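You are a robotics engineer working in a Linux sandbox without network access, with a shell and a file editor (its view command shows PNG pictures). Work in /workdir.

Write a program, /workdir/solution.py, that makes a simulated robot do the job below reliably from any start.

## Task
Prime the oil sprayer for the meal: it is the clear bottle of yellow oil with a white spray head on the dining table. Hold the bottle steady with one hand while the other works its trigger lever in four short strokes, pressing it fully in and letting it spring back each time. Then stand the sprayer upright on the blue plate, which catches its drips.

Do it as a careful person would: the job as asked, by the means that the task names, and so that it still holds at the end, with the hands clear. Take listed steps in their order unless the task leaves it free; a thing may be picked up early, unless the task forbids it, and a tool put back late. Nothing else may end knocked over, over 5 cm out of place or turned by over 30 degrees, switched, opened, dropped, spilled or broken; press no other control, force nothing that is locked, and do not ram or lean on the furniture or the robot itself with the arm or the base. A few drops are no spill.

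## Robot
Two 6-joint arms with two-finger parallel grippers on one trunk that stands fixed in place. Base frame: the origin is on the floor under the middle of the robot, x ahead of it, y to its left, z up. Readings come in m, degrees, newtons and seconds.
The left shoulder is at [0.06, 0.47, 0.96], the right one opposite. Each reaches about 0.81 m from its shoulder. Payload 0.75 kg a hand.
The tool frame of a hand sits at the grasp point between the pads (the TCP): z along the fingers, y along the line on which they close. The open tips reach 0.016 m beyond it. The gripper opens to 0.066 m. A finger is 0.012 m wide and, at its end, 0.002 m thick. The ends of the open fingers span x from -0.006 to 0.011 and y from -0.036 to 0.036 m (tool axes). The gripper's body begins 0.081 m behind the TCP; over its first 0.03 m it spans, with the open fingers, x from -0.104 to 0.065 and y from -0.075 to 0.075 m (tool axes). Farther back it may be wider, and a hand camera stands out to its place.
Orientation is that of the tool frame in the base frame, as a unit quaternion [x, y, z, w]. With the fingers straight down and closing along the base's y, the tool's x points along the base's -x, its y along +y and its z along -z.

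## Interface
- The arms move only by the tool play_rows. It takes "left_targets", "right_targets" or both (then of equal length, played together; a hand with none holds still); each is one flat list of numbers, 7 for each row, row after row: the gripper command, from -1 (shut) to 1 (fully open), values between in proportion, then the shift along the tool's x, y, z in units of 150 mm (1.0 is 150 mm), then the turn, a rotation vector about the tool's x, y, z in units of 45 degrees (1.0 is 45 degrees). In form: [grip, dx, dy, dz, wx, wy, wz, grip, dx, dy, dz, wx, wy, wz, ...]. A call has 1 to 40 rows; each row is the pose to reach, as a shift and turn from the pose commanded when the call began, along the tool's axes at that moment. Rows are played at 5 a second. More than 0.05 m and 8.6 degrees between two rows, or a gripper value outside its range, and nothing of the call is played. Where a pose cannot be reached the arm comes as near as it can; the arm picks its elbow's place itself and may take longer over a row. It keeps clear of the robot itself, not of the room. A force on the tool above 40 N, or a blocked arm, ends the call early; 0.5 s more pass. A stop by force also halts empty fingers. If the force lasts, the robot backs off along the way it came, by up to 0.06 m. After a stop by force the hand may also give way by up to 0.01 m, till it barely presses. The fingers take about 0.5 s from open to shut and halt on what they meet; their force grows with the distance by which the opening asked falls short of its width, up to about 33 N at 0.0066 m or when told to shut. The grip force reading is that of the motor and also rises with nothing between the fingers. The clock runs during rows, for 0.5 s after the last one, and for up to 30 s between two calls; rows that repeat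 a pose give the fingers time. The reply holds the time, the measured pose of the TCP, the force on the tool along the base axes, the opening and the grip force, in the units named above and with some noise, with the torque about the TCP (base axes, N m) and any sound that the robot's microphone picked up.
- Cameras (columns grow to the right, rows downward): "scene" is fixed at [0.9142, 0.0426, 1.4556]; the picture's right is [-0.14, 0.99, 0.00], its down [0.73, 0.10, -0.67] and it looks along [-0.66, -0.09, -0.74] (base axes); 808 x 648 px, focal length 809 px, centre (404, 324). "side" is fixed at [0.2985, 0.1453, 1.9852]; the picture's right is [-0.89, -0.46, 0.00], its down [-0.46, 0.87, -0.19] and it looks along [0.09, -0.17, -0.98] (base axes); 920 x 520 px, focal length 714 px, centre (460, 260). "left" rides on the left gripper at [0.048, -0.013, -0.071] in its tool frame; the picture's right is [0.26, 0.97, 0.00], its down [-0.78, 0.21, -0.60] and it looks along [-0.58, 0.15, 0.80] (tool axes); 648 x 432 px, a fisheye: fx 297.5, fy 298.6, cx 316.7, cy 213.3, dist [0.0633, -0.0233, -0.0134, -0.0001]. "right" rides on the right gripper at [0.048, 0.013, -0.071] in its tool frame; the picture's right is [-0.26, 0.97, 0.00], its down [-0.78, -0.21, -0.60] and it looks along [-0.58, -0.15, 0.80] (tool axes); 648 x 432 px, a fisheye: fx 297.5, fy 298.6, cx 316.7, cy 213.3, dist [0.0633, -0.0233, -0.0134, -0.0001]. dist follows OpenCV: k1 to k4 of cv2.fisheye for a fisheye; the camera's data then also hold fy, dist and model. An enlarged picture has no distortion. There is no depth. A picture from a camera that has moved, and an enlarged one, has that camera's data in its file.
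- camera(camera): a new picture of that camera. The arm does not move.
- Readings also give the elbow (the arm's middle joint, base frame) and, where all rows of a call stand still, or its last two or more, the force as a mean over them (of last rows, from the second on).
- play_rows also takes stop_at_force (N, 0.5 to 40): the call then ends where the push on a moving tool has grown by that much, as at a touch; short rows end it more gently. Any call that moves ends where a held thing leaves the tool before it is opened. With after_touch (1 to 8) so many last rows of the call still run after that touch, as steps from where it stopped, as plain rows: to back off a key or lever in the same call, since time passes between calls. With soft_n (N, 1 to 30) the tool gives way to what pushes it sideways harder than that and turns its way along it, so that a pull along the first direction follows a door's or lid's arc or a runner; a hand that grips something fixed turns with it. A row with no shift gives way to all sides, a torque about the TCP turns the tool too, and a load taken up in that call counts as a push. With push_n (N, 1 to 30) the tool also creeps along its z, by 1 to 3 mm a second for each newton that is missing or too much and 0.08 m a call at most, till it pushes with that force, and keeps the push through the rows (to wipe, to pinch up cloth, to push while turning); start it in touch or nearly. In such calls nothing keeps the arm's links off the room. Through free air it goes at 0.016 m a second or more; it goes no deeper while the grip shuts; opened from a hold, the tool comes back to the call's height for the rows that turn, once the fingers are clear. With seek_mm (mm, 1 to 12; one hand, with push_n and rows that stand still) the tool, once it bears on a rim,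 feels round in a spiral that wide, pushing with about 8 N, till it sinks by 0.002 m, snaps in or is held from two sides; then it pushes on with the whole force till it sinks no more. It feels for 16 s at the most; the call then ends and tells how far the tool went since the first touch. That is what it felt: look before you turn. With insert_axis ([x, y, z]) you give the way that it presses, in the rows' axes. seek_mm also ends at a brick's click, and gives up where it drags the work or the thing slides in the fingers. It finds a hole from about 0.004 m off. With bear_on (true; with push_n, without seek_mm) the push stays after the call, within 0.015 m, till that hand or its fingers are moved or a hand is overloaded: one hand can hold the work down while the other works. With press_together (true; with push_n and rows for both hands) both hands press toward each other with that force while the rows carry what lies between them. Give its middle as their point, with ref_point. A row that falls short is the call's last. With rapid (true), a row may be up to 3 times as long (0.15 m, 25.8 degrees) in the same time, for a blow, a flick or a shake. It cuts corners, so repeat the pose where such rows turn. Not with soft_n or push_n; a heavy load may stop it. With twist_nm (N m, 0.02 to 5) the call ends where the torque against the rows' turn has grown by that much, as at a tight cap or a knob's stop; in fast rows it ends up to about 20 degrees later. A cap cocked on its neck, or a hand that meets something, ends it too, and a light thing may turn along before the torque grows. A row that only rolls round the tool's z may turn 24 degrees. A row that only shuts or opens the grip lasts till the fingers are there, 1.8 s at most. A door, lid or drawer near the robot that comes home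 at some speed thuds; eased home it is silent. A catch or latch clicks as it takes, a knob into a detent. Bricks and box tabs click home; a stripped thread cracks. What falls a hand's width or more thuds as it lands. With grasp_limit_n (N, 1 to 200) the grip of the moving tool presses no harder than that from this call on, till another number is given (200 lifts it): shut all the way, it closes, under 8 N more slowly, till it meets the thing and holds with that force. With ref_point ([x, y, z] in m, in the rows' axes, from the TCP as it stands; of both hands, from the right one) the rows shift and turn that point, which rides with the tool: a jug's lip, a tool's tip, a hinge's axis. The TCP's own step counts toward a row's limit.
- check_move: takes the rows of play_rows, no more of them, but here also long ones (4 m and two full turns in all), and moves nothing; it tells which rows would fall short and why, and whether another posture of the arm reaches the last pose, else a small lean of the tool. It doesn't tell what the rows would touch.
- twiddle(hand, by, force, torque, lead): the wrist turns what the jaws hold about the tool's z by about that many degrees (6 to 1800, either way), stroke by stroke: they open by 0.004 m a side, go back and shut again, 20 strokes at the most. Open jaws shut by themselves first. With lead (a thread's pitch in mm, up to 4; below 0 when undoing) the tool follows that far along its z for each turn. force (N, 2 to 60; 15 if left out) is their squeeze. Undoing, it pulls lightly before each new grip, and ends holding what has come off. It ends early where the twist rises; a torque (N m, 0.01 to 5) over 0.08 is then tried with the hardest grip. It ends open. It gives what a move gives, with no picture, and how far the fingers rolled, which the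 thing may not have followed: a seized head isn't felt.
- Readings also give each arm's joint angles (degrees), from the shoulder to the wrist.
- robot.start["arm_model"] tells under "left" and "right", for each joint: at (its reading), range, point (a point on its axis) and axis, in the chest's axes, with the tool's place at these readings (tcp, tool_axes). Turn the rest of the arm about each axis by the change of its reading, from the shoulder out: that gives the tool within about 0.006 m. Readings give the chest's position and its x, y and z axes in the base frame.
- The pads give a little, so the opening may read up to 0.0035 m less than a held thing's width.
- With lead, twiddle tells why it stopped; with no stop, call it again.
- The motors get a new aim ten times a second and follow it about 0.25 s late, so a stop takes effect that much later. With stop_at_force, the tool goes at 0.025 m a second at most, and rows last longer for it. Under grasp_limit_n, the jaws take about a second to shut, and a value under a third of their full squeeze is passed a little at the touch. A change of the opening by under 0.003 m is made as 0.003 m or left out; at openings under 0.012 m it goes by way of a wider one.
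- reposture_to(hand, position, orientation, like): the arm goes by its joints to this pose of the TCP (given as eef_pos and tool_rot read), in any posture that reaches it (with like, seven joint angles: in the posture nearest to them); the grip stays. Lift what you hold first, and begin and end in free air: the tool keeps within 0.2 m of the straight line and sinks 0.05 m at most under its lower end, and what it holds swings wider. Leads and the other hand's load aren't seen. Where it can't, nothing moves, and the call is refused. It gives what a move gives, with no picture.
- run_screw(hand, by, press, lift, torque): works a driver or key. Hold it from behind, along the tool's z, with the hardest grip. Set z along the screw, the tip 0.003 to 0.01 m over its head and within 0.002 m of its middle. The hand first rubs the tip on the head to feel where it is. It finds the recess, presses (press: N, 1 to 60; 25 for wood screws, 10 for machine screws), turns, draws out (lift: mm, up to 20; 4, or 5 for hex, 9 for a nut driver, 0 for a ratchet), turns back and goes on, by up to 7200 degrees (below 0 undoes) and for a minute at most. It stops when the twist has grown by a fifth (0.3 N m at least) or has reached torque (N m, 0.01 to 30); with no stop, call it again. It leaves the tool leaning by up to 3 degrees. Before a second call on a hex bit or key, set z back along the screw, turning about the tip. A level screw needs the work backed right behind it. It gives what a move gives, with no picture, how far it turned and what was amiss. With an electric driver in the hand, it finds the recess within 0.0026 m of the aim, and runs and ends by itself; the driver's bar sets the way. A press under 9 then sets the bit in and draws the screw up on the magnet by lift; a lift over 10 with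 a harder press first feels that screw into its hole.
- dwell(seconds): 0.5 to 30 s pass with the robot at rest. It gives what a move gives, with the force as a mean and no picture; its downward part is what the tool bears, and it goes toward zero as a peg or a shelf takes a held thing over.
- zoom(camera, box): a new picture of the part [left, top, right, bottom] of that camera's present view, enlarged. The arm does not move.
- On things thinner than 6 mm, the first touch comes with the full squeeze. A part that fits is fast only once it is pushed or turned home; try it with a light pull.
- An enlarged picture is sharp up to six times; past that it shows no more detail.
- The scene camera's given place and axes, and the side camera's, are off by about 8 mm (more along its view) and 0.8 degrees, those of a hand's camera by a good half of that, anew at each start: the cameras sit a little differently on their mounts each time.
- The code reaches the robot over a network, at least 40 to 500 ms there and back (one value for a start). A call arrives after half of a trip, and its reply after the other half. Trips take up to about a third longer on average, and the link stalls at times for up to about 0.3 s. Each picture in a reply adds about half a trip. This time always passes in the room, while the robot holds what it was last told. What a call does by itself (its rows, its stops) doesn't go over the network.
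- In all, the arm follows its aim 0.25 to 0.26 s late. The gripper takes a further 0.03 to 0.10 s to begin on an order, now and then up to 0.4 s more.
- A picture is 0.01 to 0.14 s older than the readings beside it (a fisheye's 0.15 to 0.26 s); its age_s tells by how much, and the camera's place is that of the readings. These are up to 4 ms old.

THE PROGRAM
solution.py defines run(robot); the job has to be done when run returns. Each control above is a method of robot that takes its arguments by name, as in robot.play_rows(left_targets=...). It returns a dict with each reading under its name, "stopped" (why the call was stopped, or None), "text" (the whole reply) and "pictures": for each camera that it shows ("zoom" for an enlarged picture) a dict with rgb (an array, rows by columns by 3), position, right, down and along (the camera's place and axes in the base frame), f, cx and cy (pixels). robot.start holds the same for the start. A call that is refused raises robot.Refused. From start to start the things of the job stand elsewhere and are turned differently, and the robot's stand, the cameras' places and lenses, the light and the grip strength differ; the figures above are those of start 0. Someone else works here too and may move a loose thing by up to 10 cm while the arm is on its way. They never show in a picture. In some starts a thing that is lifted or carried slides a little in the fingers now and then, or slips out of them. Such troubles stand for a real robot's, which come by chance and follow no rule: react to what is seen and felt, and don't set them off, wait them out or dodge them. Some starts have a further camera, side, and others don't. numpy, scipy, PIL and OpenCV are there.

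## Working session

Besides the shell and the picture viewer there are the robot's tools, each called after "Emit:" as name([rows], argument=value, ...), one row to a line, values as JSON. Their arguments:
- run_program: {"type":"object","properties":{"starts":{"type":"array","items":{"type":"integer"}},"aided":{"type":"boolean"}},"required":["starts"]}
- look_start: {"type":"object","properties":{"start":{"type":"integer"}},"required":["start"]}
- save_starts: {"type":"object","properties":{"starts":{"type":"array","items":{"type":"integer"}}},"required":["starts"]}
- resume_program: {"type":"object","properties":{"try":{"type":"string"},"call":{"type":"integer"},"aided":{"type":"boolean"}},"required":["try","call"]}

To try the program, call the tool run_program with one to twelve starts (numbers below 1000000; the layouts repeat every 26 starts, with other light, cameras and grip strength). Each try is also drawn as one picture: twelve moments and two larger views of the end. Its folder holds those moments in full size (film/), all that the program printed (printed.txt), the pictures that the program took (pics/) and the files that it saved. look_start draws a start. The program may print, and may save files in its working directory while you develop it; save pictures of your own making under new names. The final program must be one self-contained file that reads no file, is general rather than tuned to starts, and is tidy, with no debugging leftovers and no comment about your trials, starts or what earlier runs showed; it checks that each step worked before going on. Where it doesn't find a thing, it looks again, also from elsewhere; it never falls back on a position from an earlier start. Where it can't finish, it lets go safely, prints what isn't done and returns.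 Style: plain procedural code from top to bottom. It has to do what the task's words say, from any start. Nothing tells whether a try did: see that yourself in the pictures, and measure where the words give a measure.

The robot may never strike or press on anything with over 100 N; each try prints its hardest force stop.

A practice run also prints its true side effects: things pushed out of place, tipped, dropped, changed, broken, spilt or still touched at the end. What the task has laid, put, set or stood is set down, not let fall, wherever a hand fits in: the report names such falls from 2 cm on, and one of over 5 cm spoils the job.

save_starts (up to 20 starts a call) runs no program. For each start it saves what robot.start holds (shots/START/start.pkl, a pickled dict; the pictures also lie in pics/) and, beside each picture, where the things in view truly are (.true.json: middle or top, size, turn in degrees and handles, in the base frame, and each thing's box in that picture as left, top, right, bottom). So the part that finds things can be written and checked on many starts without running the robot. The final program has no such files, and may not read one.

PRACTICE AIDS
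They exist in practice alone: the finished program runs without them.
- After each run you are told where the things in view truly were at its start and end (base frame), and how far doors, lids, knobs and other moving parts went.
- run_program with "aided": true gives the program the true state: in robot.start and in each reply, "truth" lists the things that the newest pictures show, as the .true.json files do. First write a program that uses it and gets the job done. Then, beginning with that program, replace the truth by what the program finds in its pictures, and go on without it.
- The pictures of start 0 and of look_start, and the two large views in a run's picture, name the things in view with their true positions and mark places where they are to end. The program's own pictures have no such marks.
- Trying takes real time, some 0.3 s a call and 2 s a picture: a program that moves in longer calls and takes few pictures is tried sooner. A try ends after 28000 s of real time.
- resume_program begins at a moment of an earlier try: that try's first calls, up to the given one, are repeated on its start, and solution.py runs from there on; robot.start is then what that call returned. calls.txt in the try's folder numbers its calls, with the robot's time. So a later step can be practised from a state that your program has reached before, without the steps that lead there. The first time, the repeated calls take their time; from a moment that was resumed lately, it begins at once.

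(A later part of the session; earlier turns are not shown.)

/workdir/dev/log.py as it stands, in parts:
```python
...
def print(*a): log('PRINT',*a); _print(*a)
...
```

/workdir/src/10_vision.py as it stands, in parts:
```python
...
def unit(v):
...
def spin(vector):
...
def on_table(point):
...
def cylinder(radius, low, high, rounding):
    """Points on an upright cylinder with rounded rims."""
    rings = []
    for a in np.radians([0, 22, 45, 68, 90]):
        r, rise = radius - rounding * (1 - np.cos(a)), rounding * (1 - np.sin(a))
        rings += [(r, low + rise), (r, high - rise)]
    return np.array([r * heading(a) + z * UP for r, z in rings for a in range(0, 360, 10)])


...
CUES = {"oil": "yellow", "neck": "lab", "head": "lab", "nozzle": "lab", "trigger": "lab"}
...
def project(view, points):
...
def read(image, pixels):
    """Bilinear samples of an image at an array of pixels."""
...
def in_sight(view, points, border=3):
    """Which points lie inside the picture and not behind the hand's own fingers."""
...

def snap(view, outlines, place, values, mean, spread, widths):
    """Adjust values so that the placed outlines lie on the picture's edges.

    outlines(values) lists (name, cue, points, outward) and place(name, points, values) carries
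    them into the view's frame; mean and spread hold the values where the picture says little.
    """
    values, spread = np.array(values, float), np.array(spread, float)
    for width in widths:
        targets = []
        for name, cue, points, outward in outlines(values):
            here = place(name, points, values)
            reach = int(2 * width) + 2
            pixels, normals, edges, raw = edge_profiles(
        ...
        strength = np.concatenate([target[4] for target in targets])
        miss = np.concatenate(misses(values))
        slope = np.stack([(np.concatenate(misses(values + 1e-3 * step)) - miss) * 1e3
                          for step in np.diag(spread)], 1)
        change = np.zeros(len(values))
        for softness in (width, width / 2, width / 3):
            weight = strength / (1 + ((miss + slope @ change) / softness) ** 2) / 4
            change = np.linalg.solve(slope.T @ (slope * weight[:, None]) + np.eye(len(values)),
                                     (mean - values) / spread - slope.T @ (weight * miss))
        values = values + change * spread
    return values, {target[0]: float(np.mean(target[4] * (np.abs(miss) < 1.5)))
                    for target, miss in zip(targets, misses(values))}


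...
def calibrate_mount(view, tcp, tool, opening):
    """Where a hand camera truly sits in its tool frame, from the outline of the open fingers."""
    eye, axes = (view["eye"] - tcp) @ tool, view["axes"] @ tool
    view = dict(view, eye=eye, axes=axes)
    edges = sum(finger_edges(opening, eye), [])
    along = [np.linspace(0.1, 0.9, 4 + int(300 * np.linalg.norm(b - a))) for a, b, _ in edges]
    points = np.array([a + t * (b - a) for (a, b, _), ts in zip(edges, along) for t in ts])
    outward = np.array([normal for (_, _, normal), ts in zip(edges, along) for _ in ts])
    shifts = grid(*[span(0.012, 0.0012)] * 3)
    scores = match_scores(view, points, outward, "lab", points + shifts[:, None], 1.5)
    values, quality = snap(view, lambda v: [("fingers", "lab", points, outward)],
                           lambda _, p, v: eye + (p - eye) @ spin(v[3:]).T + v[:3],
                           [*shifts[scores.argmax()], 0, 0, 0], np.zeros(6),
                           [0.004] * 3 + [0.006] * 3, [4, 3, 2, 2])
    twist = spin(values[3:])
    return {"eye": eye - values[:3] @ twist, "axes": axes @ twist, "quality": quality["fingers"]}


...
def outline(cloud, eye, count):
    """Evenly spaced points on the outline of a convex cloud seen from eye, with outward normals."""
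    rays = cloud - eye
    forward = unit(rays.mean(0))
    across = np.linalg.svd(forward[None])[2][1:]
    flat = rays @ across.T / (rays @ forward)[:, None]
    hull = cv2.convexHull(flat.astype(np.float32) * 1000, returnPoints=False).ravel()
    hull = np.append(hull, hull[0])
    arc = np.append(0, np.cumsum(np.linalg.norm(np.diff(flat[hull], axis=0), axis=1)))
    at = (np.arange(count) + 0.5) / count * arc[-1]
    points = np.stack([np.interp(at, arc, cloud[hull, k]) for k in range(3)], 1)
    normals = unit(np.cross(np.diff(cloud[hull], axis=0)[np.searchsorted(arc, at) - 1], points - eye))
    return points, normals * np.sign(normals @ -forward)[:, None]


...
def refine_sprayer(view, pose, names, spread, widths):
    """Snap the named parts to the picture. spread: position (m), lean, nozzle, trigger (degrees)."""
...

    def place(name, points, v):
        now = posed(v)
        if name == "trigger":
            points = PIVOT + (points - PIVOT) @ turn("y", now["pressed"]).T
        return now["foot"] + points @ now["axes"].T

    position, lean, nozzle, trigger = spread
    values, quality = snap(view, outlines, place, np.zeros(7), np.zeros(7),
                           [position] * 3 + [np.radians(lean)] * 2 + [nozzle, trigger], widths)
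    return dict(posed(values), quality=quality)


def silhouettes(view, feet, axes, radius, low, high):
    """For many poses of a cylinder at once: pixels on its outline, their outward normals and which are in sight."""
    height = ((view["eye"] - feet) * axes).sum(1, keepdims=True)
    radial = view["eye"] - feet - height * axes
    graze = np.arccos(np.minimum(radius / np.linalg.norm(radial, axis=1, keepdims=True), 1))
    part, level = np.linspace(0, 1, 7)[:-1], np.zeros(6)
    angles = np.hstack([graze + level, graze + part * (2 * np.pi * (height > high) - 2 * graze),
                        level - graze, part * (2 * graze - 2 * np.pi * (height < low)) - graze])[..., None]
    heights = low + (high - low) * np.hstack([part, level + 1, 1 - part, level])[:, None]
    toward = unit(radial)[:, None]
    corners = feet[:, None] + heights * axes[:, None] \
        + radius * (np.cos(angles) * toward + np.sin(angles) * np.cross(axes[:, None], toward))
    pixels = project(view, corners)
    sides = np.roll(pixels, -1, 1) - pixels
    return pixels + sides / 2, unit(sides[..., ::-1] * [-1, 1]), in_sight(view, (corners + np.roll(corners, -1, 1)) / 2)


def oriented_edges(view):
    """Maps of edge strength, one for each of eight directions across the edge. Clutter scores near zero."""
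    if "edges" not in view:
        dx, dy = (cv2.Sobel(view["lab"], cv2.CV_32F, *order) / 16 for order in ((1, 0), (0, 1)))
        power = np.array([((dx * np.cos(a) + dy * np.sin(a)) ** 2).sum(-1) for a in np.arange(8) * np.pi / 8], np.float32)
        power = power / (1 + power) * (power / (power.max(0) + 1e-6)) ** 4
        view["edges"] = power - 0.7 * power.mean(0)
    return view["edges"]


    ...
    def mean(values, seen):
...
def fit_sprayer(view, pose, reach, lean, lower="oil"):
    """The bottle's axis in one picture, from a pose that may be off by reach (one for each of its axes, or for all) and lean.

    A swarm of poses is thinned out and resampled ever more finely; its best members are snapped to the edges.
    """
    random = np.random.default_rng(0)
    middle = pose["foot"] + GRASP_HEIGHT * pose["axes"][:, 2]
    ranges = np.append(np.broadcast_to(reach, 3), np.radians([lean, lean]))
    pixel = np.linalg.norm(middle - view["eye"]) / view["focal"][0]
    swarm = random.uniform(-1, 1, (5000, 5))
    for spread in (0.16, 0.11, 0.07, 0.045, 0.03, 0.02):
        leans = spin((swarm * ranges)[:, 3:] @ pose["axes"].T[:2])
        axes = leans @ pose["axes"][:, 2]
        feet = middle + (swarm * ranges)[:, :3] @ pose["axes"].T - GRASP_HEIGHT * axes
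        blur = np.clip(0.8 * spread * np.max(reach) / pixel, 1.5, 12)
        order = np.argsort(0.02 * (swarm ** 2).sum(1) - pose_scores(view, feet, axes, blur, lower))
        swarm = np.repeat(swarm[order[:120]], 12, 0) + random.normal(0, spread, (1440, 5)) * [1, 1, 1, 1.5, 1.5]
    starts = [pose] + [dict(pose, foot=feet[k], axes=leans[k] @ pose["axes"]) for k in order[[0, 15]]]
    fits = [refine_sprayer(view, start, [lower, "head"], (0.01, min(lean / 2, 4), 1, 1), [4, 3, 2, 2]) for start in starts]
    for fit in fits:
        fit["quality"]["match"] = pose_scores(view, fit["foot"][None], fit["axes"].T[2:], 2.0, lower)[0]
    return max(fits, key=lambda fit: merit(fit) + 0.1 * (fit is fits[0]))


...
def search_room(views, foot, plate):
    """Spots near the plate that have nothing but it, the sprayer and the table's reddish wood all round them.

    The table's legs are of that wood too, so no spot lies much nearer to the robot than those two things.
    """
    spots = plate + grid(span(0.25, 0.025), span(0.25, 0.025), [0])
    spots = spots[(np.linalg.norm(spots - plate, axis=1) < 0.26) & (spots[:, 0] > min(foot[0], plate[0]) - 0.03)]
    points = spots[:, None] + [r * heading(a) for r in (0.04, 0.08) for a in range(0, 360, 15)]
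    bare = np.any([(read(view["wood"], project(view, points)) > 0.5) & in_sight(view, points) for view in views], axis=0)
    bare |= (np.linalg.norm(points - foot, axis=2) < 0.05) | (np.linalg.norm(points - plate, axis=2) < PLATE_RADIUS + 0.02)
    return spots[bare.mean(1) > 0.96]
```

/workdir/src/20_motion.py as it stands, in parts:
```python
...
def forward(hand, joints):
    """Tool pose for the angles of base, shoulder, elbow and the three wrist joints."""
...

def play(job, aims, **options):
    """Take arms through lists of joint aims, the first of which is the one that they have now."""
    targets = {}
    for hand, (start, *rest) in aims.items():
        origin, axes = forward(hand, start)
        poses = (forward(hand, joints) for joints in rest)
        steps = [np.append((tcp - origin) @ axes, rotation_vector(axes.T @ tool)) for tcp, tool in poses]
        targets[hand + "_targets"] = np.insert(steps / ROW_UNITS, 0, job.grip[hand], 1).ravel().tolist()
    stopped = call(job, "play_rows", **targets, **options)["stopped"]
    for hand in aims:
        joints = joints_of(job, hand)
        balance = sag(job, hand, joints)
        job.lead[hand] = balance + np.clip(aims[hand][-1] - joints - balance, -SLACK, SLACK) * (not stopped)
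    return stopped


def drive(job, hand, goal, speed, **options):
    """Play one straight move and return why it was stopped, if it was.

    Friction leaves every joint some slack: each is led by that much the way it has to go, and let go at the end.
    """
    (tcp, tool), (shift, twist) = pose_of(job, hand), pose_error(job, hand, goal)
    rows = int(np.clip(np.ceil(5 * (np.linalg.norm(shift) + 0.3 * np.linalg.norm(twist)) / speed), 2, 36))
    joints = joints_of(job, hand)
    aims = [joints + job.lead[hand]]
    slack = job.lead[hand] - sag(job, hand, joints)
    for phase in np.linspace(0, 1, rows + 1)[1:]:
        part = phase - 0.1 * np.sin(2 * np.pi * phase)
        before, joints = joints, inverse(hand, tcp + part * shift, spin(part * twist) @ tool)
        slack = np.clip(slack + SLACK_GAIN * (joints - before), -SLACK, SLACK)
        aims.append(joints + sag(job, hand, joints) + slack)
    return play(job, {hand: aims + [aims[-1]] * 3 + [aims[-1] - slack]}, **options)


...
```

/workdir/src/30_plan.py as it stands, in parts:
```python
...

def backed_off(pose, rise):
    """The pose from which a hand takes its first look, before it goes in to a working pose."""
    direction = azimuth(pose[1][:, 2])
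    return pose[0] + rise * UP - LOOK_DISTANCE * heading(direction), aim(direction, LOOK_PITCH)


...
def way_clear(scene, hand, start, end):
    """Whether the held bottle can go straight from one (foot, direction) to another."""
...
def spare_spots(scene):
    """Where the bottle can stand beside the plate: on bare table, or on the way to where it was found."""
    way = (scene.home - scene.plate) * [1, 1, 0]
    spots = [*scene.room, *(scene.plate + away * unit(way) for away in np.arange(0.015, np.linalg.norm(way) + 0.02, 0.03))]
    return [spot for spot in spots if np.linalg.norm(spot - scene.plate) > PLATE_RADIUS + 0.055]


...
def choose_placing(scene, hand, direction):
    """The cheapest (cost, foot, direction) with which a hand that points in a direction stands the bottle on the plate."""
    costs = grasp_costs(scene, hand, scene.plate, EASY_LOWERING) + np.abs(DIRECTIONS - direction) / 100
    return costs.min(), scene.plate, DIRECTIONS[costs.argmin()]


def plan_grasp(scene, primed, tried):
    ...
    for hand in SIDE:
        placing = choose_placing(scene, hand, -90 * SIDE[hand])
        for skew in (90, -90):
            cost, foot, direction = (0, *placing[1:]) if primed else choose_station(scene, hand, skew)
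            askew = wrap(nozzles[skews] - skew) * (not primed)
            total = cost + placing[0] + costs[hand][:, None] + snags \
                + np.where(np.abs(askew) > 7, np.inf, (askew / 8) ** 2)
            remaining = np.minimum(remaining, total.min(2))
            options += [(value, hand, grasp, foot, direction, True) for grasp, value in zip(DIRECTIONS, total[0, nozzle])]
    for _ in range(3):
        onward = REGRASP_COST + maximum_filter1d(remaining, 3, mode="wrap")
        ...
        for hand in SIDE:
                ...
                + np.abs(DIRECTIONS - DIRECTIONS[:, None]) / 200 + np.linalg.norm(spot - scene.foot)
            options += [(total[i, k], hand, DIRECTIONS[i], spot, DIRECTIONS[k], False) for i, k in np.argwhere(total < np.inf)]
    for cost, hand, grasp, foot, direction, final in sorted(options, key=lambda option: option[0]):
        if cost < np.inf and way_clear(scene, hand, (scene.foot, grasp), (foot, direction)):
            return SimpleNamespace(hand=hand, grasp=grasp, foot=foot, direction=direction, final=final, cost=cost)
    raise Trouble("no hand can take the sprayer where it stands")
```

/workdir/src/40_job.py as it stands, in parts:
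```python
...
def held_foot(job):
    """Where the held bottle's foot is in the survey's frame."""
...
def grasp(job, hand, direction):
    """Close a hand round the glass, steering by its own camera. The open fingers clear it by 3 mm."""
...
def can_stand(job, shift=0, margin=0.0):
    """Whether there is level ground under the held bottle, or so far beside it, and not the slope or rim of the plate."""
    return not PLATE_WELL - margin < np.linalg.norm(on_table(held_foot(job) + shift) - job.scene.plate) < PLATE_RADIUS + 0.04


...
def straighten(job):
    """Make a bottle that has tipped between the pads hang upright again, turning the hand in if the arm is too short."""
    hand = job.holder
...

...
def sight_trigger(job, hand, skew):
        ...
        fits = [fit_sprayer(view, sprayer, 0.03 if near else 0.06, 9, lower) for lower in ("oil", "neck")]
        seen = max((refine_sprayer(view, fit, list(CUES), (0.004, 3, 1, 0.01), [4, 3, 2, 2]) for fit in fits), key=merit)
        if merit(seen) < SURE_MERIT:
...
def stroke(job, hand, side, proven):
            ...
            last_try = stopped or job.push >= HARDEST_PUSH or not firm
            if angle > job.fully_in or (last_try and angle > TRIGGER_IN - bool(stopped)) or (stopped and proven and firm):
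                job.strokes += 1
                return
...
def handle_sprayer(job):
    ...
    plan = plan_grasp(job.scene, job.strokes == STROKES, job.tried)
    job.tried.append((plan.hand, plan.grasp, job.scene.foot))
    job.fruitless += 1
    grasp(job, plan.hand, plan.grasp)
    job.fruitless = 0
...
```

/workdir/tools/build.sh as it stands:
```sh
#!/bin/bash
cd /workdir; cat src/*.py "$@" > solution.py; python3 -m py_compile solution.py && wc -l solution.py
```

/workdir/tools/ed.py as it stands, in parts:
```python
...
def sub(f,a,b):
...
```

```bash
cd /workdir; cat > src/00_head.py <<'EOF'
"""Prime the oil sprayer with four strokes of its trigger and stand it on the blue plate.

The cameras find the sprayer, the plate and what stands about. One hand takes the bottle round its glass, standing it
down and taking it anew until the trigger points to the side, and holds it just above the plate or the table.
The other hand presses the trigger while the holding hand's camera measures how far it goes in and comes out.
After any trouble the bottle is stood down, the table is surveyed again and the job goes on from there.

Lengths are in metres, angles in degrees and forces in newtons.
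"""
from contextlib import suppress
from types import SimpleNamespace

import cv2
import numpy as np
from scipy.ndimage import gaussian_filter1d, map_coordinates, maximum_filter1d
from scipy.spatial.transform import Rotation

# The table and the plate. A bottle stands level within PLATE_WELL of the plate's middle.
UP = np.array([0.0, 0.0, 1.0])
TABLE = 0.75
PLATE_RADIUS = 0.105
PLATE_RIM = 0.02
PLATE_FLOOR = 0.005
PLATE_WELL = 0.035
OBSTACLE_RADIUS = 0.04

# The sprayer, in its own frame: z up from its foot, x along the nozzle.
OIL_RADIUS, OIL_HEIGHTS = 0.0277, (0.005, 0.095)
NECK_RADIUS, NECK_HEIGHTS = 0.0224, (0.136, 0.171)
HEAD_RADIUS, HEAD_HEIGHTS = 0.0233, (0.176, 0.24)
MIDDLE = np.array([0.0, 0.0, 0.09])
PIVOT = np.array([0.0311, 0.0, 0.22])
TRIGGER_RADIUS = 0.0046
TRIGGER_LENGTH = 0.055
TRIGGER_SLANT = 19.7
TRIGGER_OUT, TRIGGER_IN, TRIGGER_STOP = 10.0, 18.4, 19.9

# Grades of agreement between the sprayer's shape and a picture.
WEAK_MERIT, FAIR_MERIT, GOOD_MERIT, SURE_MERIT = 1.45, 1.7, 1.9, 2.1
NOZZLE_ANGLES = np.arange(-180, 180, 4)

# The robot. Its joints are soft: SAG and SLACK are the leads that weight and friction call for, GIVE that per N m.
SIDE = {"left": 1, "right": -1}
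OTHER = {"left": "right", "right": "left"}
SHOULDER = {hand: np.array([0.06, 0.47 * side, 0.96]) for hand, side in SIDE.items()}
MIRROR = {"left": np.array([-1, 1, 1, -1, 1, -1]), "right": np.ones(6)}
PLATFORM_FRONT = 0.18
UPPER_ARM = np.array([0.06, 0.0, 0.3])
FOREARM = 0.3
HAND = 0.2
FINGER = np.array([[-0.0223, 0.0056, -0.04], [-0.0018, 0.0, 0.0178], [0.0079, 0.0, 0.0178],
                   [0.0079, 0.0027, 0.0178], [0.0162, 0.0191, -0.022]])
FINGER_WEDGE = -7.4
SAG = np.array([0.0, -1.3, -0.55, 0.0, 0.0, 0.0])
SLACK = np.array([0.15, 1.05, 0.5, 0.0, 0.0, 0.0])
SLACK_GAIN = 10
GIVE = np.array([0.38, 0.32, 0.3, 0.45, 0.45, 3.0])
EASY_STRETCH, LONGEST_STRETCH = 0.55, 0.58
EASY_LIFT, HARDEST_LIFT, EASY_LOWERING = 2.06, 2.13, 2.26
ROW_UNITS = np.repeat([0.15, np.radians(45)], 3)

# Looking: joint angles from which a hand's camera overlooks the table, and its place before a close approach.
NEAR_LOOKOUT = (70, -12, 81, -12, 103, 52)
LOOKOUTS = [(40, -18, 87, -3, 93, 10), (29, -3, 70, 3, 108, -30), (13, 13, 49, 10, 113, -63)]
LOOK_PITCH = 30
LOOK_DISTANCE = 0.14

# Holding and carrying the bottle.
DIRECTIONS = np.arange(-150, 151, 5)
GRASP_HEIGHT = 0.112
GRASP_PITCH = 15
HELD_OPENING = 0.058
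GLASS_GRIPS, NECK_GRIPS = (0.08, 0.154), (0.144, 0.185)
WEIGHT = 3.5
HOVER = 0.038
LEG = 0.05
WAY_BACK = 0.09
CLEARANCE = 0.17
GREATEST_SKEW = 16
GREATEST_LEAN = 10
REGRASP_COST = 2.5
SNAG_COST = 1.5

# Pressing the trigger.
STROKES = 4
PRESS_POINT = np.array([0.05, 0.0, 0.176])
PRESS_OVERLAP = 0.009
PRESS_ROLL = 6
PRESS_PITCH = 8
READY_GAP = 0.036
LIGHTEST_PUSH, HARDEST_PUSH = 8, 30
UNBRACED = np.array([0.0, 1.3, 0.63, 0.0, 0.0, 0.0])

# When to give up.
ATTEMPTS = 30
FRUITLESS_GRASPS = 8


class Trouble(Exception):
    """A step did not go as planned."""


EOF
cat > /tmp/e.py <<'EOF'
import sys; sys.path.insert(0,'tools')
from ed import *
V,M,P,J='10_vision.py','20_motion.py','30_plan.py','40_job.py'
sub(V,'''        r, rise = radius - rounding * (1 - np.cos(a)), rounding * (1 - np.sin(a))
        rings += [(r, low + rise), (r, high - rise)]''','''        r, inset = radius - rounding * (1 - np.cos(a)), rounding * (1 - np.sin(a))
        rings += [(r, low + inset), (r, high - inset)]''')
sub(V,'''    forward = unit(rays.mean(0))
    across = np.linalg.svd(forward[None])[2][1:]
    flat = rays @ across.T / (rays @ forward)[:, None]''','''    ahead = unit(rays.mean(0))
    across = np.linalg.svd(ahead[None])[2][1:]
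    flat = rays @ across.T / (rays @ ahead)[:, None]''')
sub(V,'normals @ -forward)','normals @ -ahead)')
sub(V,'''    values, quality = snap(view, lambda v: [("fingers", "lab", points, outward)],
                           lambda _, p, v: eye + (p - eye) @ spin(v[3:]).T + v[:3],
                           [*shifts[scores.argmax()], 0, 0, 0], np.zeros(6),
                           [0.004] * 3 + [0.006] * 3, [4, 3, 2, 2])''','''    values, _ = snap(view, lambda v: [("fingers", "lab", points, outward)],
                     lambda _, p, v: eye + (p - eye) @ spin(v[3:]).T + v[:3],
                     [*shifts[scores.argmax()], 0, 0, 0], [0.004] * 3 + [0.006] * 3, [4, 3, 2, 2])''')
sub(V,', "quality": quality["fingers"]}','}')
sub(V,'def snap(view, outlines, place, values, mean, spread, widths):','def snap(view, outlines, place, values, spread, widths):')
sub(V,'them into the view\'s frame; mean and spread hold the values where the picture says little.','them into the view\'s frame; where the picture says little, the values stay within spread of zero.')
sub(V,'(mean - values) / spread - slope.T','-values / spread - slope.T')
sub(V,'snap(view, outlines, place, np.zeros(7), np.zeros(7),','snap(view, outlines, place, np.zeros(7),')
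sub(V,'''    return pixels + sides / 2, unit(sides[..., ::-1] * [-1, 1]), in_sight(view, (corners + np.roll(corners, -1, 1)) / 2)''',
'''    seen = in_sight(view, (corners + np.roll(corners, -1, 1)) / 2)
    return pixels + sides / 2, unit(sides[..., ::-1] * [-1, 1]), seen''')
sub(V,'''        power = np.array([((dx * np.cos(a) + dy * np.sin(a)) ** 2).sum(-1) for a in np.arange(8) * np.pi / 8], np.float32)''',
'''        angles = np.arange(8) * np.pi / 8
        power = np.array([((dx * np.cos(a) + dy * np.sin(a)) ** 2).sum(-1) for a in angles], np.float32)''')
sub(V,'''"""The bottle's axis in one picture, from a pose that may be off by reach (one for each of its axes, or for all) and lean.
''','''"""The bottle's axis in one picture, from a pose that may be off by reach (one value, or one per axis) and lean.
''')
sub(V,'''    fits = [refine_sprayer(view, start, [lower, "head"], (0.01, min(lean / 2, 4), 1, 1), [4, 3, 2, 2]) for start in starts]''',
'''    fits = [refine_sprayer(view, start, [lower, "head"], (0.01, min(lean / 2, 4), 1, 1), [4, 3, 2, 2])
            for start in starts]''')
sub(V,'''    bare = np.any([(read(view["wood"], project(view, points)) > 0.5) & in_sight(view, points) for view in views], axis=0)
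    bare |= (np.linalg.norm(points - foot, axis=2) < 0.05) | (np.linalg.norm(points - plate, axis=2) < PLATE_RADIUS + 0.02)
''','''    bare = np.linalg.norm(points - foot, axis=2) < 0.05
    bare |= np.linalg.norm(points - plate, axis=2) < PLATE_RADIUS + 0.02
    for view in views:
        bare |= (read(view["wood"], project(view, points)) > 0.5) & in_sight(view, points)
''')
sub(M,'def play(job, aims, **options):','def play(job, aims):')
sub(M,'**targets, **options)','**targets)')
sub(M,'def drive(job, hand, goal, speed, **options):','def drive(job, hand, goal, speed):')
sub(M,'[aims[-1] - slack]}, **options)','[aims[-1] - slack]})')
sub(P,'def backed_off(pose, rise):','def backed_off(pose, height):')
sub(P,'pose[0] + rise * UP','pose[0] + height * UP')
sub(P,'''    spots = [*scene.room, *(scene.plate + away * unit(way) for away in np.arange(0.015, np.linalg.norm(way) + 0.02, 0.03))]
''','''    steps = np.arange(0.015, np.linalg.norm(way) + 0.02, 0.03)
    spots = [*scene.room, *(scene.plate + step * unit(way) for step in steps)]
''')
sub(P,'''"""The cheapest (cost, foot, direction) with which a hand that points in a direction stands the bottle on the plate."""''',
'''"""The cheapest (cost, foot, direction) for a hand that points in a direction to stand the bottle on the plate."""''')
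sub(P,'''            options += [(value, hand, grasp, foot, direction, True) for grasp, value in zip(DIRECTIONS, total[0, nozzle])]''',
'''            options += [(value, hand, approach, foot, direction, True)
                        for approach, value in zip(DIRECTIONS, total[0, nozzle])]''')
sub(P,'''            options += [(total[i, k], hand, DIRECTIONS[i], spot, DIRECTIONS[k], False) for i, k in np.argwhere(total < np.inf)]''',
'''            options += [(total[i, k], hand, DIRECTIONS[i], spot, DIRECTIONS[k], False)
                        for i, k in np.argwhere(total < np.inf)]''')
sub(P,'''    for cost, hand, grasp, foot, direction, final in sorted(options, key=lambda option: option[0]):
        if cost < np.inf and way_clear(scene, hand, (scene.foot, grasp), (foot, direction)):
            return SimpleNamespace(hand=hand, grasp=grasp, foot=foot, direction=direction, final=final, cost=cost)''',
'''    for cost, hand, approach, foot, direction, final in sorted(options, key=lambda option: option[0]):
        if cost < np.inf and way_clear(scene, hand, (scene.foot, approach), (foot, direction)):
            return SimpleNamespace(hand=hand, approach=approach, foot=foot, direction=direction, final=final)''')
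sub(J,'job.tried.append((plan.hand, plan.grasp, job.scene.foot))','job.tried.append((plan.hand, plan.approach, job.scene.foot))')
sub(J,'grasp(job, plan.hand, plan.grasp)','grasp(job, plan.hand, plan.approach)')
sub(J,'''    """Whether there is level ground under the held bottle, or so far beside it, and not the slope or rim of the plate."""
    return not PLATE_WELL - margin < np.linalg.norm(on_table(held_foot(job) + shift) - job.scene.plate) < PLATE_RADIUS + 0.04''',
'''    """Whether there is level ground under the held bottle, or so far beside it, and not the plate's slope or rim."""
    away = np.linalg.norm(on_table(held_foot(job) + shift) - job.scene.plate)
    return not PLATE_WELL - margin < away < PLATE_RADIUS + 0.04''')
sub(J,'''"""Make a bottle that has tipped between the pads hang upright again, turning the hand in if the arm is too short."""''',
'''"""Make a bottle that has tipped between the pads hang upright, turning the hand in if the arm is too short."""''')
sub(J,'''        seen = max((refine_sprayer(view, fit, list(CUES), (0.004, 3, 1, 0.01), [4, 3, 2, 2]) for fit in fits), key=merit)''',
'''        fits = [refine_sprayer(view, fit, list(CUES), (0.004, 3, 1, 0.01), [4, 3, 2, 2]) for fit in fits]
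        seen = max(fits, key=merit)''')
sub(J,'''            if angle > job.fully_in or (last_try and angle > TRIGGER_IN - bool(stopped)) or (stopped and proven and firm):
''','''            seen_in = angle > job.fully_in or (last_try and angle > TRIGGER_IN - bool(stopped))
            if seen_in or (stopped and proven and firm):
''')
EOF
python3 /tmp/e.py; bash tools/build.sh; python3 tools/unused.py
python3 - <<'EOF'
# constants unchanged?
import numpy as np
a={};b={}
exec(open('/workdir/bak/src_run060/00_head.py').read(),a); exec(open('/workdir/src/00_head.py').read(),b)
ka={k for k in a if k.isupper()}; kb={k for k in b if k.isupper()}
print(ka^kb,[k for k in ka if repr(a[k])!=repr(b[k])])
EOF
```

```text
1595 solution.py
unused global run
attrs never read set()
long lines []
blank runs []
set() []
```

Emit:
run_program(starts=[300,301,302,303,304,305,306,307,308,309,310,311])

```text
start 300: the program ran to its end; ended at 204 s after 120 calls; force stops 0; side effects: none; picture: runs/062_start300/film.png
truly, at the start (base frame, m): oil sprayer middle [0.607, -0.188, 0.87], turned 119.0 degrees; oil sprayer trigger middle [0.625, -0.221, 0.943], turned to -0.0 degrees (shut 0.0, open 20.0); side plate middle [0.478, 0.019, 0.761], turned 88.0 degrees
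truly, at the end (base frame, m): oil sprayer middle [0.486, 0.028, 0.875], turned -179.0 degrees; oil sprayer trigger middle [0.523, 0.028, 0.948], turned to -0.0 degrees (shut 0.0, open 20.0); side plate middle [0.478, 0.019, 0.761], turned 88.0 degrees
truly, parts that move: oil sprayer trigger turns from 0 (shut) to 20 (open) degrees: -0 at the start, -0 to 20 on the way, -0 at the end
The sprayer is primed and stands on the blue plate.

start 301: the program ran to its end; ended at 425 s after 276 calls; force stops 0; side effects: none; picture: runs/062_start301/film.png
truly, at the start (base frame, m): oil sprayer middle [0.543, -0.187, 0.87], turned 145.0 degrees; oil sprayer trigger middle [0.574, -0.209, 0.943], turned to -0.0 degrees (shut 0.0, open 20.0); side plate middle [0.56, 0.07, 0.761], turned 90.0 degrees; mug middle [0.674, -0.367, 0.798], turned -110.0 degrees
truly, at the end (base frame, m): oil sprayer middle [0.566, 0.07, 0.875], turned -22.0 degrees; oil sprayer trigger middle [0.531, 0.085, 0.948], turned to -0.0 degrees (shut 0.0, open 20.0); side plate middle [0.56, 0.07, 0.761], turned 90.0 degrees
truly, parts that move: oil sprayer trigger turns from 0 (shut) to 20 (open) degrees: -0 at the start, -0 to 20 on the way, -0 at the end
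Starting again: the bottle has slid in the fingers
Starting again: the bottle has slid in the fingers
The sprayer is primed and stands on the blue plate.

start 302: the program ran to its end; ended at 308 s after 192 calls; force stops 0; side effects: none; picture: runs/062_start302/film.png
truly, at the start (base frame, m): oil sprayer middle [0.341, -0.148, 0.87], turned -23.0 degrees; oil sprayer trigger middle [0.307, -0.134, 0.943], turned to -0.0 degrees (shut 0.0, open 20.0); side plate middle [0.52, -0.054, 0.761], turned 132.0 degrees; mug middle [0.323, -0.418, 0.798], turned -155.0 degrees; tea jug middle [0.653, -0.378, 0.807], turned -115.0 degrees; dinner plate middle [0.481, -0.58, 0.761], turned 45.0 degrees
truly, at the end (base frame, m): oil sprayer middle [0.519, -0.057, 0.875], turned -31.0 degrees; oil sprayer trigger middle [0.487, -0.037, 0.948], turned to -0.0 degrees (shut 0.0, open 20.0); side plate middle [0.52, -0.054, 0.761], turned 132.0 degrees; mug middle [0.323, -0.418, 0.798], turned -155.0 degrees
truly, parts that move: oil sprayer trigger turns from 0 (shut) to 20 (open) degrees: -0 at the start, -0 to 20 on the way, -0 at the end
The sprayer is primed and stands on the blue plate.

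start 303: the program ran to its end; ended at 214 s after 123 calls; force stops 0; side effects: none; picture: runs/062_start303/film.png
truly, at the start (base frame, m): oil sprayer middle [0.526, -0.168, 0.87], turned 101.0 degrees; oil sprayer trigger middle [0.533, -0.205, 0.943], turned to -0.0 degrees (shut 0.0, open 20.0); side plate middle [0.525, 0.064, 0.761], turned 0.0 degrees
truly, at the end (base frame, m): oil sprayer middle [0.528, 0.054, 0.875], turned 148.0 degrees; oil sprayer trigger middle [0.56, 0.034, 0.948], turned to -0.0 degrees (shut 0.0, open 20.0); side plate middle [0.525, 0.064, 0.761], turned 0.0 degrees
truly, parts that move: oil sprayer trigger turns from 0 (shut) to 20 (open) degrees: -0 at the start, -0 to 20 on the way, -0 at the end
The sprayer is primed and stands on the blue plate.

start 304: the program ran to its end; ended at 328 s after 193 calls; force stops 0; side effects: none; picture: runs/062_start304/film.png
truly, at the start (base frame, m): oil sprayer middle [0.468, -0.111, 0.87], turned -94.0 degrees; oil sprayer trigger middle [0.471, -0.074, 0.943], turned to -0.0 degrees (shut 0.0, open 20.0); side plate middle [0.48, 0.164, 0.761], turned -179.0 degrees; mug middle [0.624, -0.317, 0.798], turned -110.0 degrees
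truly, at the end (base frame, m): oil sprayer middle [0.492, 0.161, 0.875], turned 179.0 degrees; oil sprayer trigger middle [0.53, 0.161, 0.948], turned to -0.0 degrees (shut 0.0, open 20.0); side plate middle [0.48, 0.164, 0.761], turned -179.0 degrees
truly, parts that move: oil sprayer trigger turns from 0 (shut) to 20 (open) degrees: -0 at the start, -0 to 20 on the way, -0 at the end
The sprayer is primed and stands on the blue plate.

start 305: the program ran to its end; ended at 1114 s after 544 calls; force stops 1, the hardest at 40 N; side effects: none; picture: runs/062_start305/film.png
truly, at the start (base frame, m): oil sprayer middle [0.34, -0.162, 0.87], turned -117.0 degrees; oil sprayer trigger middle [0.357, -0.128, 0.943], turned to -0.0 degrees (shut 0.0, open 20.0); side plate middle [0.552, -0.028, 0.761], turned 45.0 degrees; mug middle [0.323, -0.418, 0.798], turned -155.0 degrees; tea jug middle [0.653, -0.378, 0.807], turned -115.0 degrees
truly, at the end (base frame, m): oil sprayer middle [0.554, -0.023, 0.875], turned -13.0 degrees; oil sprayer trigger middle [0.517, -0.014, 0.948], turned to -0.0 degrees (shut 0.0, open 20.0); side plate middle [0.552, -0.028, 0.761], turned 45.0 degrees; mug middle [0.323, -0.418, 0.798], turned -155.0 degrees
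truly, parts that move: oil sprayer trigger turns from 0 (shut) to 20 (open) degrees: -0 at the start, -0 to 20 on the way, -0 at the end
Starting again: a move of the right hand was stopped: stopped in row 7 (right hand): the held thing left the tool; the commanded pose is now the measured one
Starting again: the bottle has slid in the fingers
Starting again: a move of the right hand was stopped: stopped in row 8 (right hand): the held thing left the tool; the commanded pose is now the measured one
Starting again: the bottle has slid in the fingers
Starting again: the bottle has slid in the fingers
Starting again: the bottle has slid in the fingers
Starting again: the bottle has slid in the fingers
Starting again: a move of the right hand was stopped: stopped in row 7 (right hand): the held thing left the tool; the commanded pose is now the measured one
Starting again: a move of the right hand was stopped: stopped in row 9 (right hand): the held thing left the tool; the commanded pose is now the measured one
The sprayer is primed and stands on the blue plate.

start 306: the program ran to its end; ended at 417 s after 234 calls; force stops 0; side effects: none; picture: runs/062_start306/film.png
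truly, at the start (base frame, m): oil sprayer middle [0.366, -0.145, 0.87], turned 93.0 degrees; oil sprayer trigger middle [0.367, -0.182, 0.943], turned to -0.0 degrees (shut 0.0, open 20.0); side plate middle [0.552, -0.028, 0.761], turned 45.0 degrees; mug middle [0.322, -0.418, 0.798], turned -155.0 degrees; tea jug middle [0.653, -0.378, 0.807], turned -115.0 degrees
truly, at the end (base frame, m): oil sprayer middle [0.552, -0.026, 0.875], turned 13.0 degrees; oil sprayer trigger middle [0.515, -0.035, 0.948], turned to -0.0 degrees (shut 0.0, open 20.0); side plate middle [0.552, -0.028, 0.761], turned 45.0 degrees; mug middle [0.322, -0.418, 0.798], turned -155.0 degrees; tea jug middle [0.653, -0.378, 0.807], turned -115.0 degrees
truly, parts that move: oil sprayer trigger turns from 0 (shut) to 20 (open) degrees: -0 at the start, -0 to 20 on the way, -0 at the end
Starting again: a move of the left hand was stopped: stopped in row 8 (left hand): the held thing left the tool; the commanded pose is now the measured one
The sprayer is primed and stands on the blue plate.

start 307: the program ran to its end; ended at 390 s after 255 calls; force stops 0; side effects: none; picture: runs/062_start307/film.png
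truly, at the start (base frame, m): oil sprayer middle [0.675, -0.129, 0.87], turned -7.0 degrees; oil sprayer trigger middle [0.638, -0.124, 0.943], turned to -0.0 degrees (shut 0.0, open 20.0); side plate middle [0.508, -0.008, 0.761], turned 6.0 degrees
truly, at the end (base frame, m): oil sprayer middle [0.506, -0.002, 0.875], turned -13.0 degrees; oil sprayer trigger middle [0.47, 0.006, 0.948], turned to -0.0 degrees (shut 0.0, open 20.0); side plate middle [0.508, -0.008, 0.761], turned 6.0 degrees
truly, parts that move: oil sprayer trigger turns from 0 (shut) to 20 (open) degrees: -0 at the start, -0 to 20 on the way, -0 at the end
Starting again: the bottle has slid in the fingers
Starting again: a move of the right hand was stopped: stopped in row 7 (right hand): the held thing left the tool; the commanded pose is now the measured one
The sprayer is primed and stands on the blue plate.

start 308: the program ran to its end; ended at 272 s after 185 calls; force stops 0; side effects: none; picture: runs/062_start308/film.png
truly, at the start (base frame, m): oil sprayer middle [0.517, -0.038, 0.87], turned -87.0 degrees; oil sprayer trigger middle [0.515, -0.001, 0.943], turned to -0.0 degrees (shut 0.0, open 20.0); side plate middle [0.488, 0.249, 0.761], turned 93.0 degrees
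truly, at the end (base frame, m): oil sprayer middle [0.495, 0.242, 0.875], turned 11.0 degrees; oil sprayer trigger middle [0.458, 0.235, 0.948], turned to -0.0 degrees (shut 0.0, open 20.0); side plate middle [0.488, 0.249, 0.761], turned 93.0 degrees
truly, parts that move: oil sprayer trigger turns from 0 (shut) to 20 (open) degrees: -0 at the start, -0 to 20 on the way, -0 at the end
The sprayer is primed and stands on the blue plate.

start 309: the program ran to its end; ended at 281 s after 175 calls; force stops 0; side effects: none; picture: runs/062_start309/film.png
truly, at the start (base frame, m): oil sprayer middle [0.318, -0.196, 0.87], turned -109.0 degrees; oil sprayer trigger middle [0.33, -0.16, 0.943], turned to -0.0 degrees (shut 0.0, open 20.0); side plate middle [0.526, 0.006, 0.761], turned -47.0 degrees; mug middle [0.322, -0.418, 0.798], turned -155.0 degrees; tea jug middle [0.653, -0.378, 0.807], turned -115.0 degrees
truly, at the end (base frame, m): oil sprayer middle [0.531, 0.002, 0.875], turned -179.0 degrees; oil sprayer trigger middle [0.568, 0.003, 0.948], turned to -0.0 degrees (shut 0.0, open 20.0); side plate middle [0.526, 0.006, 0.761], turned -47.0 degrees; mug middle [0.322, -0.418, 0.798], turned -155.0 degrees
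truly, parts that move: oil sprayer trigger turns from 0 (shut) to 20 (open) degrees: -0 at the start, -0 to 20 on the way, -0 at the end
The sprayer is primed and stands on the blue plate.

start 310: the program ran to its end; ended at 207 s after 121 calls; force stops 0; side effects: none; picture: runs/062_start310/film.png
truly, at the start (base frame, m): oil sprayer middle [0.519, -0.131, 0.87], turned -95.0 degrees; oil sprayer trigger middle [0.523, -0.094, 0.943], turned to -0.0 degrees (shut 0.0, open 20.0); side plate middle [0.51, 0.07, 0.761], turned 90.0 degrees; mug middle [0.624, -0.367, 0.798], turned -110.0 degrees
truly, at the end (base frame, m): oil sprayer middle [0.506, 0.069, 0.875], turned -23.0 degrees; oil sprayer trigger middle [0.472, 0.084, 0.948], turned to -0.0 degrees (shut 0.0, open 20.0); side plate middle [0.51, 0.07, 0.761], turned 90.0 degrees
truly, parts that move: oil sprayer trigger turns from 0 (shut) to 20 (open) degrees: -0 at the start, -0 to 20 on the way, -0 at the end
The sprayer is primed and stands on the blue plate.

start 311: the program ran to its end; ended at 161 s after 110 calls; force stops 0; side effects: none; picture: runs/062_start311/film.png
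truly, at the start (base frame, m): oil sprayer middle [0.515, -0.05, 0.87], turned -32.0 degrees; oil sprayer trigger middle [0.483, -0.03, 0.943], turned to -0.0 degrees (shut 0.0, open 20.0); side plate middle [0.51, 0.12, 0.761], turned 90.0 degrees
truly, at the end (base frame, m): oil sprayer middle [0.506, 0.11, 0.875], turned -39.0 degrees; oil sprayer trigger middle [0.477, 0.134, 0.948], turned to -0.0 degrees (shut 0.0, open 20.0); side plate middle [0.51, 0.12, 0.761], turned 90.0 degrees
truly, parts that move: oil sprayer trigger turns from 0 (shut) to 20 (open) degrees: -0 at the start, -0 to 20 on the way, -0 at the end
The sprayer is primed and stands on the blue plate.
```

```bash
cd /workdir; cp -r src bak/src_run062; cp solution.py bak/solution_run062.py; ls runs/062_start305 runs/062_start305/film; ls runs/062_start305/pics | wc -l; ls runs/062_start305/pics | head -8; head -12 runs/062_start305/calls.txt | cut -c1-250; grep -n -i 'stop' runs/062_start305/calls.txt | cut -c1-250; cat runs/062_start305/pics/$(ls runs/062_start305/pics | grep json | tail -1)
```

```text
runs/062_start305:
calls.txt
film
film.png
pics
printed.txt
solution.py

runs/062_start305/film:
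00_0s.png
01_50s.png
02_104s.png
03_198s.png
04_290s.png
05_434s.png
06_549s.png
07_631s.png
08_721s.png
09_878s.png
10_961s.png
11_1114s.png
514
000_left.json
000_left.png
000_right.json
000_right.png
000_scene.json
000_scene.png
000_side.json
000_side.png
1 2.4 s reposture_to
2 4.3 s reposture_to
3 4.8 s camera
4 6.4 s camera
5 10.1 s reposture_to
6 11.9 s reposture_to
7 12.3 s camera
8 13.6 s camera
9 15.3 s camera
10 27.8 s reposture_to
11 29.3 s reposture_to
12 29.7 s camera
{"position": [0.9702, 0.1379, 1.413], "right": [-0.3243, 0.946, 0.0], "down": [0.6023, 0.2065, -0.7711], "along": [-0.7294, -0.25, -0.6367], "f": 790.3, "cx": 404.0, "cy": 324.0, "age_s": 0.113}
```

View /workdir/runs/062_start305/film.png

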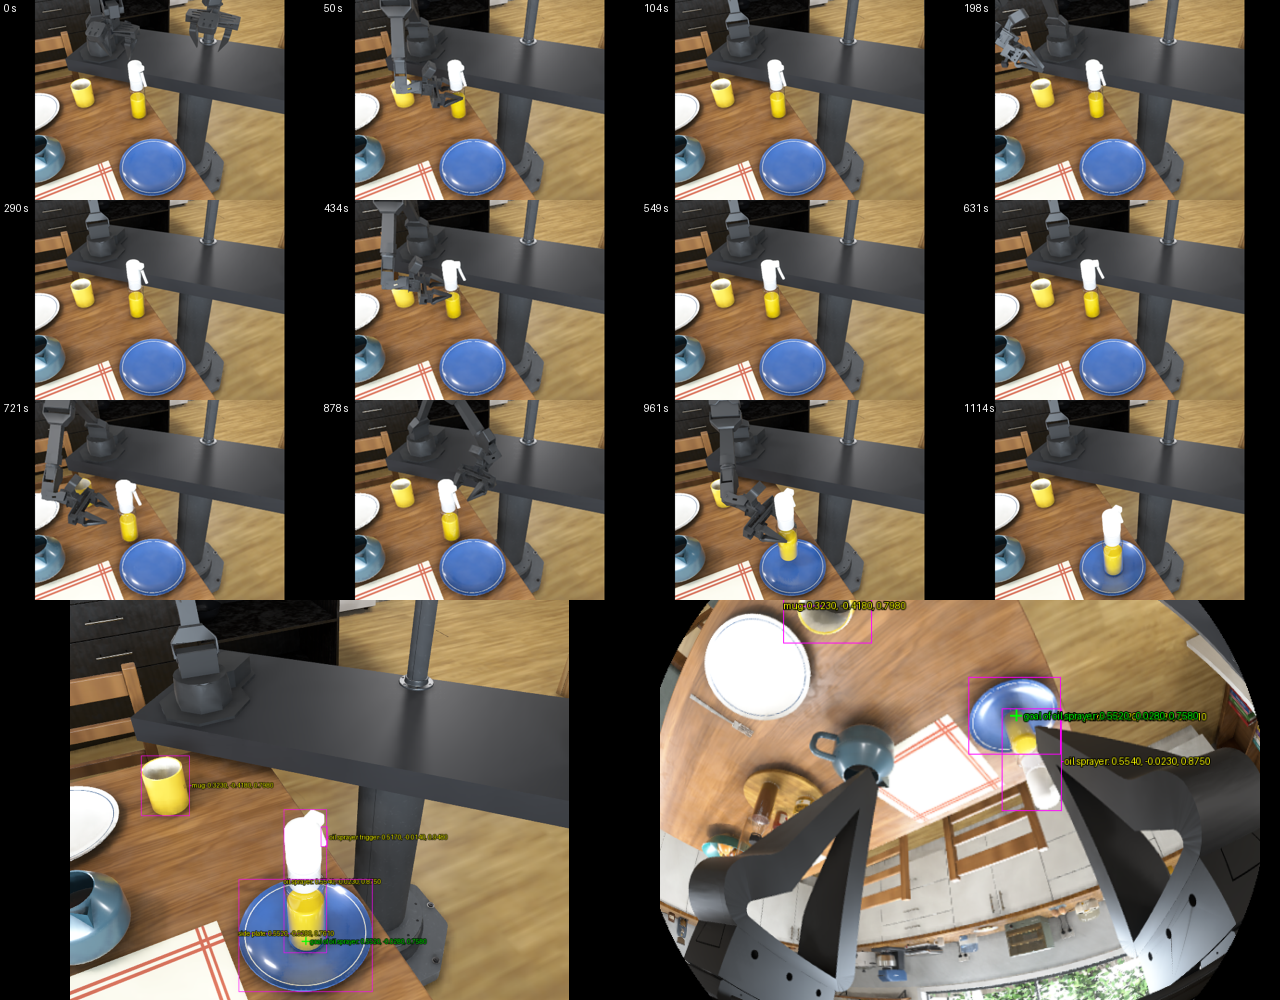

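```bash
cd /workdir; ls runs/062_start311/pics | grep png | tr '\n' ' '; echo; awk '{printf "%s:%s ", $1, substr($4,1,1)}' runs/062_start311/calls.txt; echo; cat runs/062_start311/pics/000_left.json; echo; cat tools/sk.py
```

```text
000_left.png 000_right.png 000_scene.png 000_side.png 003_right.png 004_left.png 008_right.png 009_left.png 010_scene.png 014_scene.png 015_right.png 018_right.png 021_right.png 024_right.png 026_right.png 029_right.png 031_right.png 032_scene.png 033_left.png 035_left.png 039_left.png 042_left.png 046_right.png 052_right.png 054_right.png 057_right.png 059_right.png 064_right.png 066_right.png 071_right.png 073_right.png 078_right.png 080_right.png 088_right.png 090_right.png 093_right.png 096_right.png 098_scene.png 099_left.png 100_right.png 107_right.png 111_right.png 113_right.png 115_right.png 118_right.png 120_right.png 125_right.png 126_left.png 129_right.png 130_left.png 131_scene.png 
1:r 2:r 3:c 4:c 5:r 6:r 7:c 8:c 9:c 10:r 11:r 12:c 13:c 14:p 15:c 16:p 17:p 18:c 19:p 20:c 21:p 22:c 23:p 24:c 25:p 26:c 27:c 28:c 29:r 30:c 31:r 32:r 33:c 34:p 35:c 36:p 37:p 38:c 39:p 40:p 41:r 42:p 43:c 44:p 45:c 46:p 47:c 48:p 49:c 50:p 51:r 52:p 53:c 54:p 55:c 56:p 57:r 58:p 59:c 60:p 61:c 62:p 63:r 64:p 65:c 66:p 67:c 68:p 69:p 70:r 71:p 72:p 73:c 74:p 75:c 76:p 77:c 78:p 79:c 80:r 81:c 82:c 83:c 84:p 85:p 86:p 87:p 88:p 89:c 90:r 91:p 92:c 93:p 94:c 95:p 96:c 97:p 98:c 99:p 100:c 101:r 102:r 103:r 104:c 105:c 106:r 107:r 108:c 109:c 110:c 
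{"position": [0.2639, 0.1554, 1.1233], "right": [-0.2562, 0.9666, 0.0099], "down": [0.78, 0.2007, 0.5928], "along": [0.571, 0.1596, -0.8053], "f": 297.5, "cx": 316.7, "cy": 213.3, "fy": 298.6, "dist": [0.0633, -0.0233, -0.0134, -0.0001], "model": "fisheye", "age_s": 0.199}
# one line per run: true peak of each stroke (push), stops, troubles
import sys,re
for r in sys.argv[1:]:
    out=[]; peak=None; tilt=0
    for l in open(f'{r}/log.txt'):
        l=l.strip()
        m=re.match(r'trigger_angle (\S+) .*\] (?:nozzle \S+ )?\[true .* tilt (\S+) trig (\S+)\] \[(\d+)\] push (\S+)',l) or re.match(r'trigger_angle (\S+) .*()()\[(\d+)\] push (\S+)',l)
        if l.startswith('>stroke'): peak=[0,0,0]; out.append(peak)
        if m:
            t=float(m[3]) if m[3] not in('','None') else float(m[1])
            if peak is not None and t>=peak[0]: peak[:]=t,float(m[1]),float(m[5])
            if m[2] not in ('','None'): tilt=max(tilt,float(m[2]))
        if l.startswith('>prime'): out.append('|'); peak=None
        if l.startswith('STOPPED'): out.append('SLIP' if 'left the tool' in l else 'STOP')
        if l.startswith('PRINT Start'): out.append('<'+' '.join(l.split()[3:])[:34]+'>')
    print(r.split('/')[-1],f'tilt{tilt:.0f}',' '.join(o if isinstance(o,str) else f'{o[0]:.1f}@{o[2]:.0f}' for o in out))
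```

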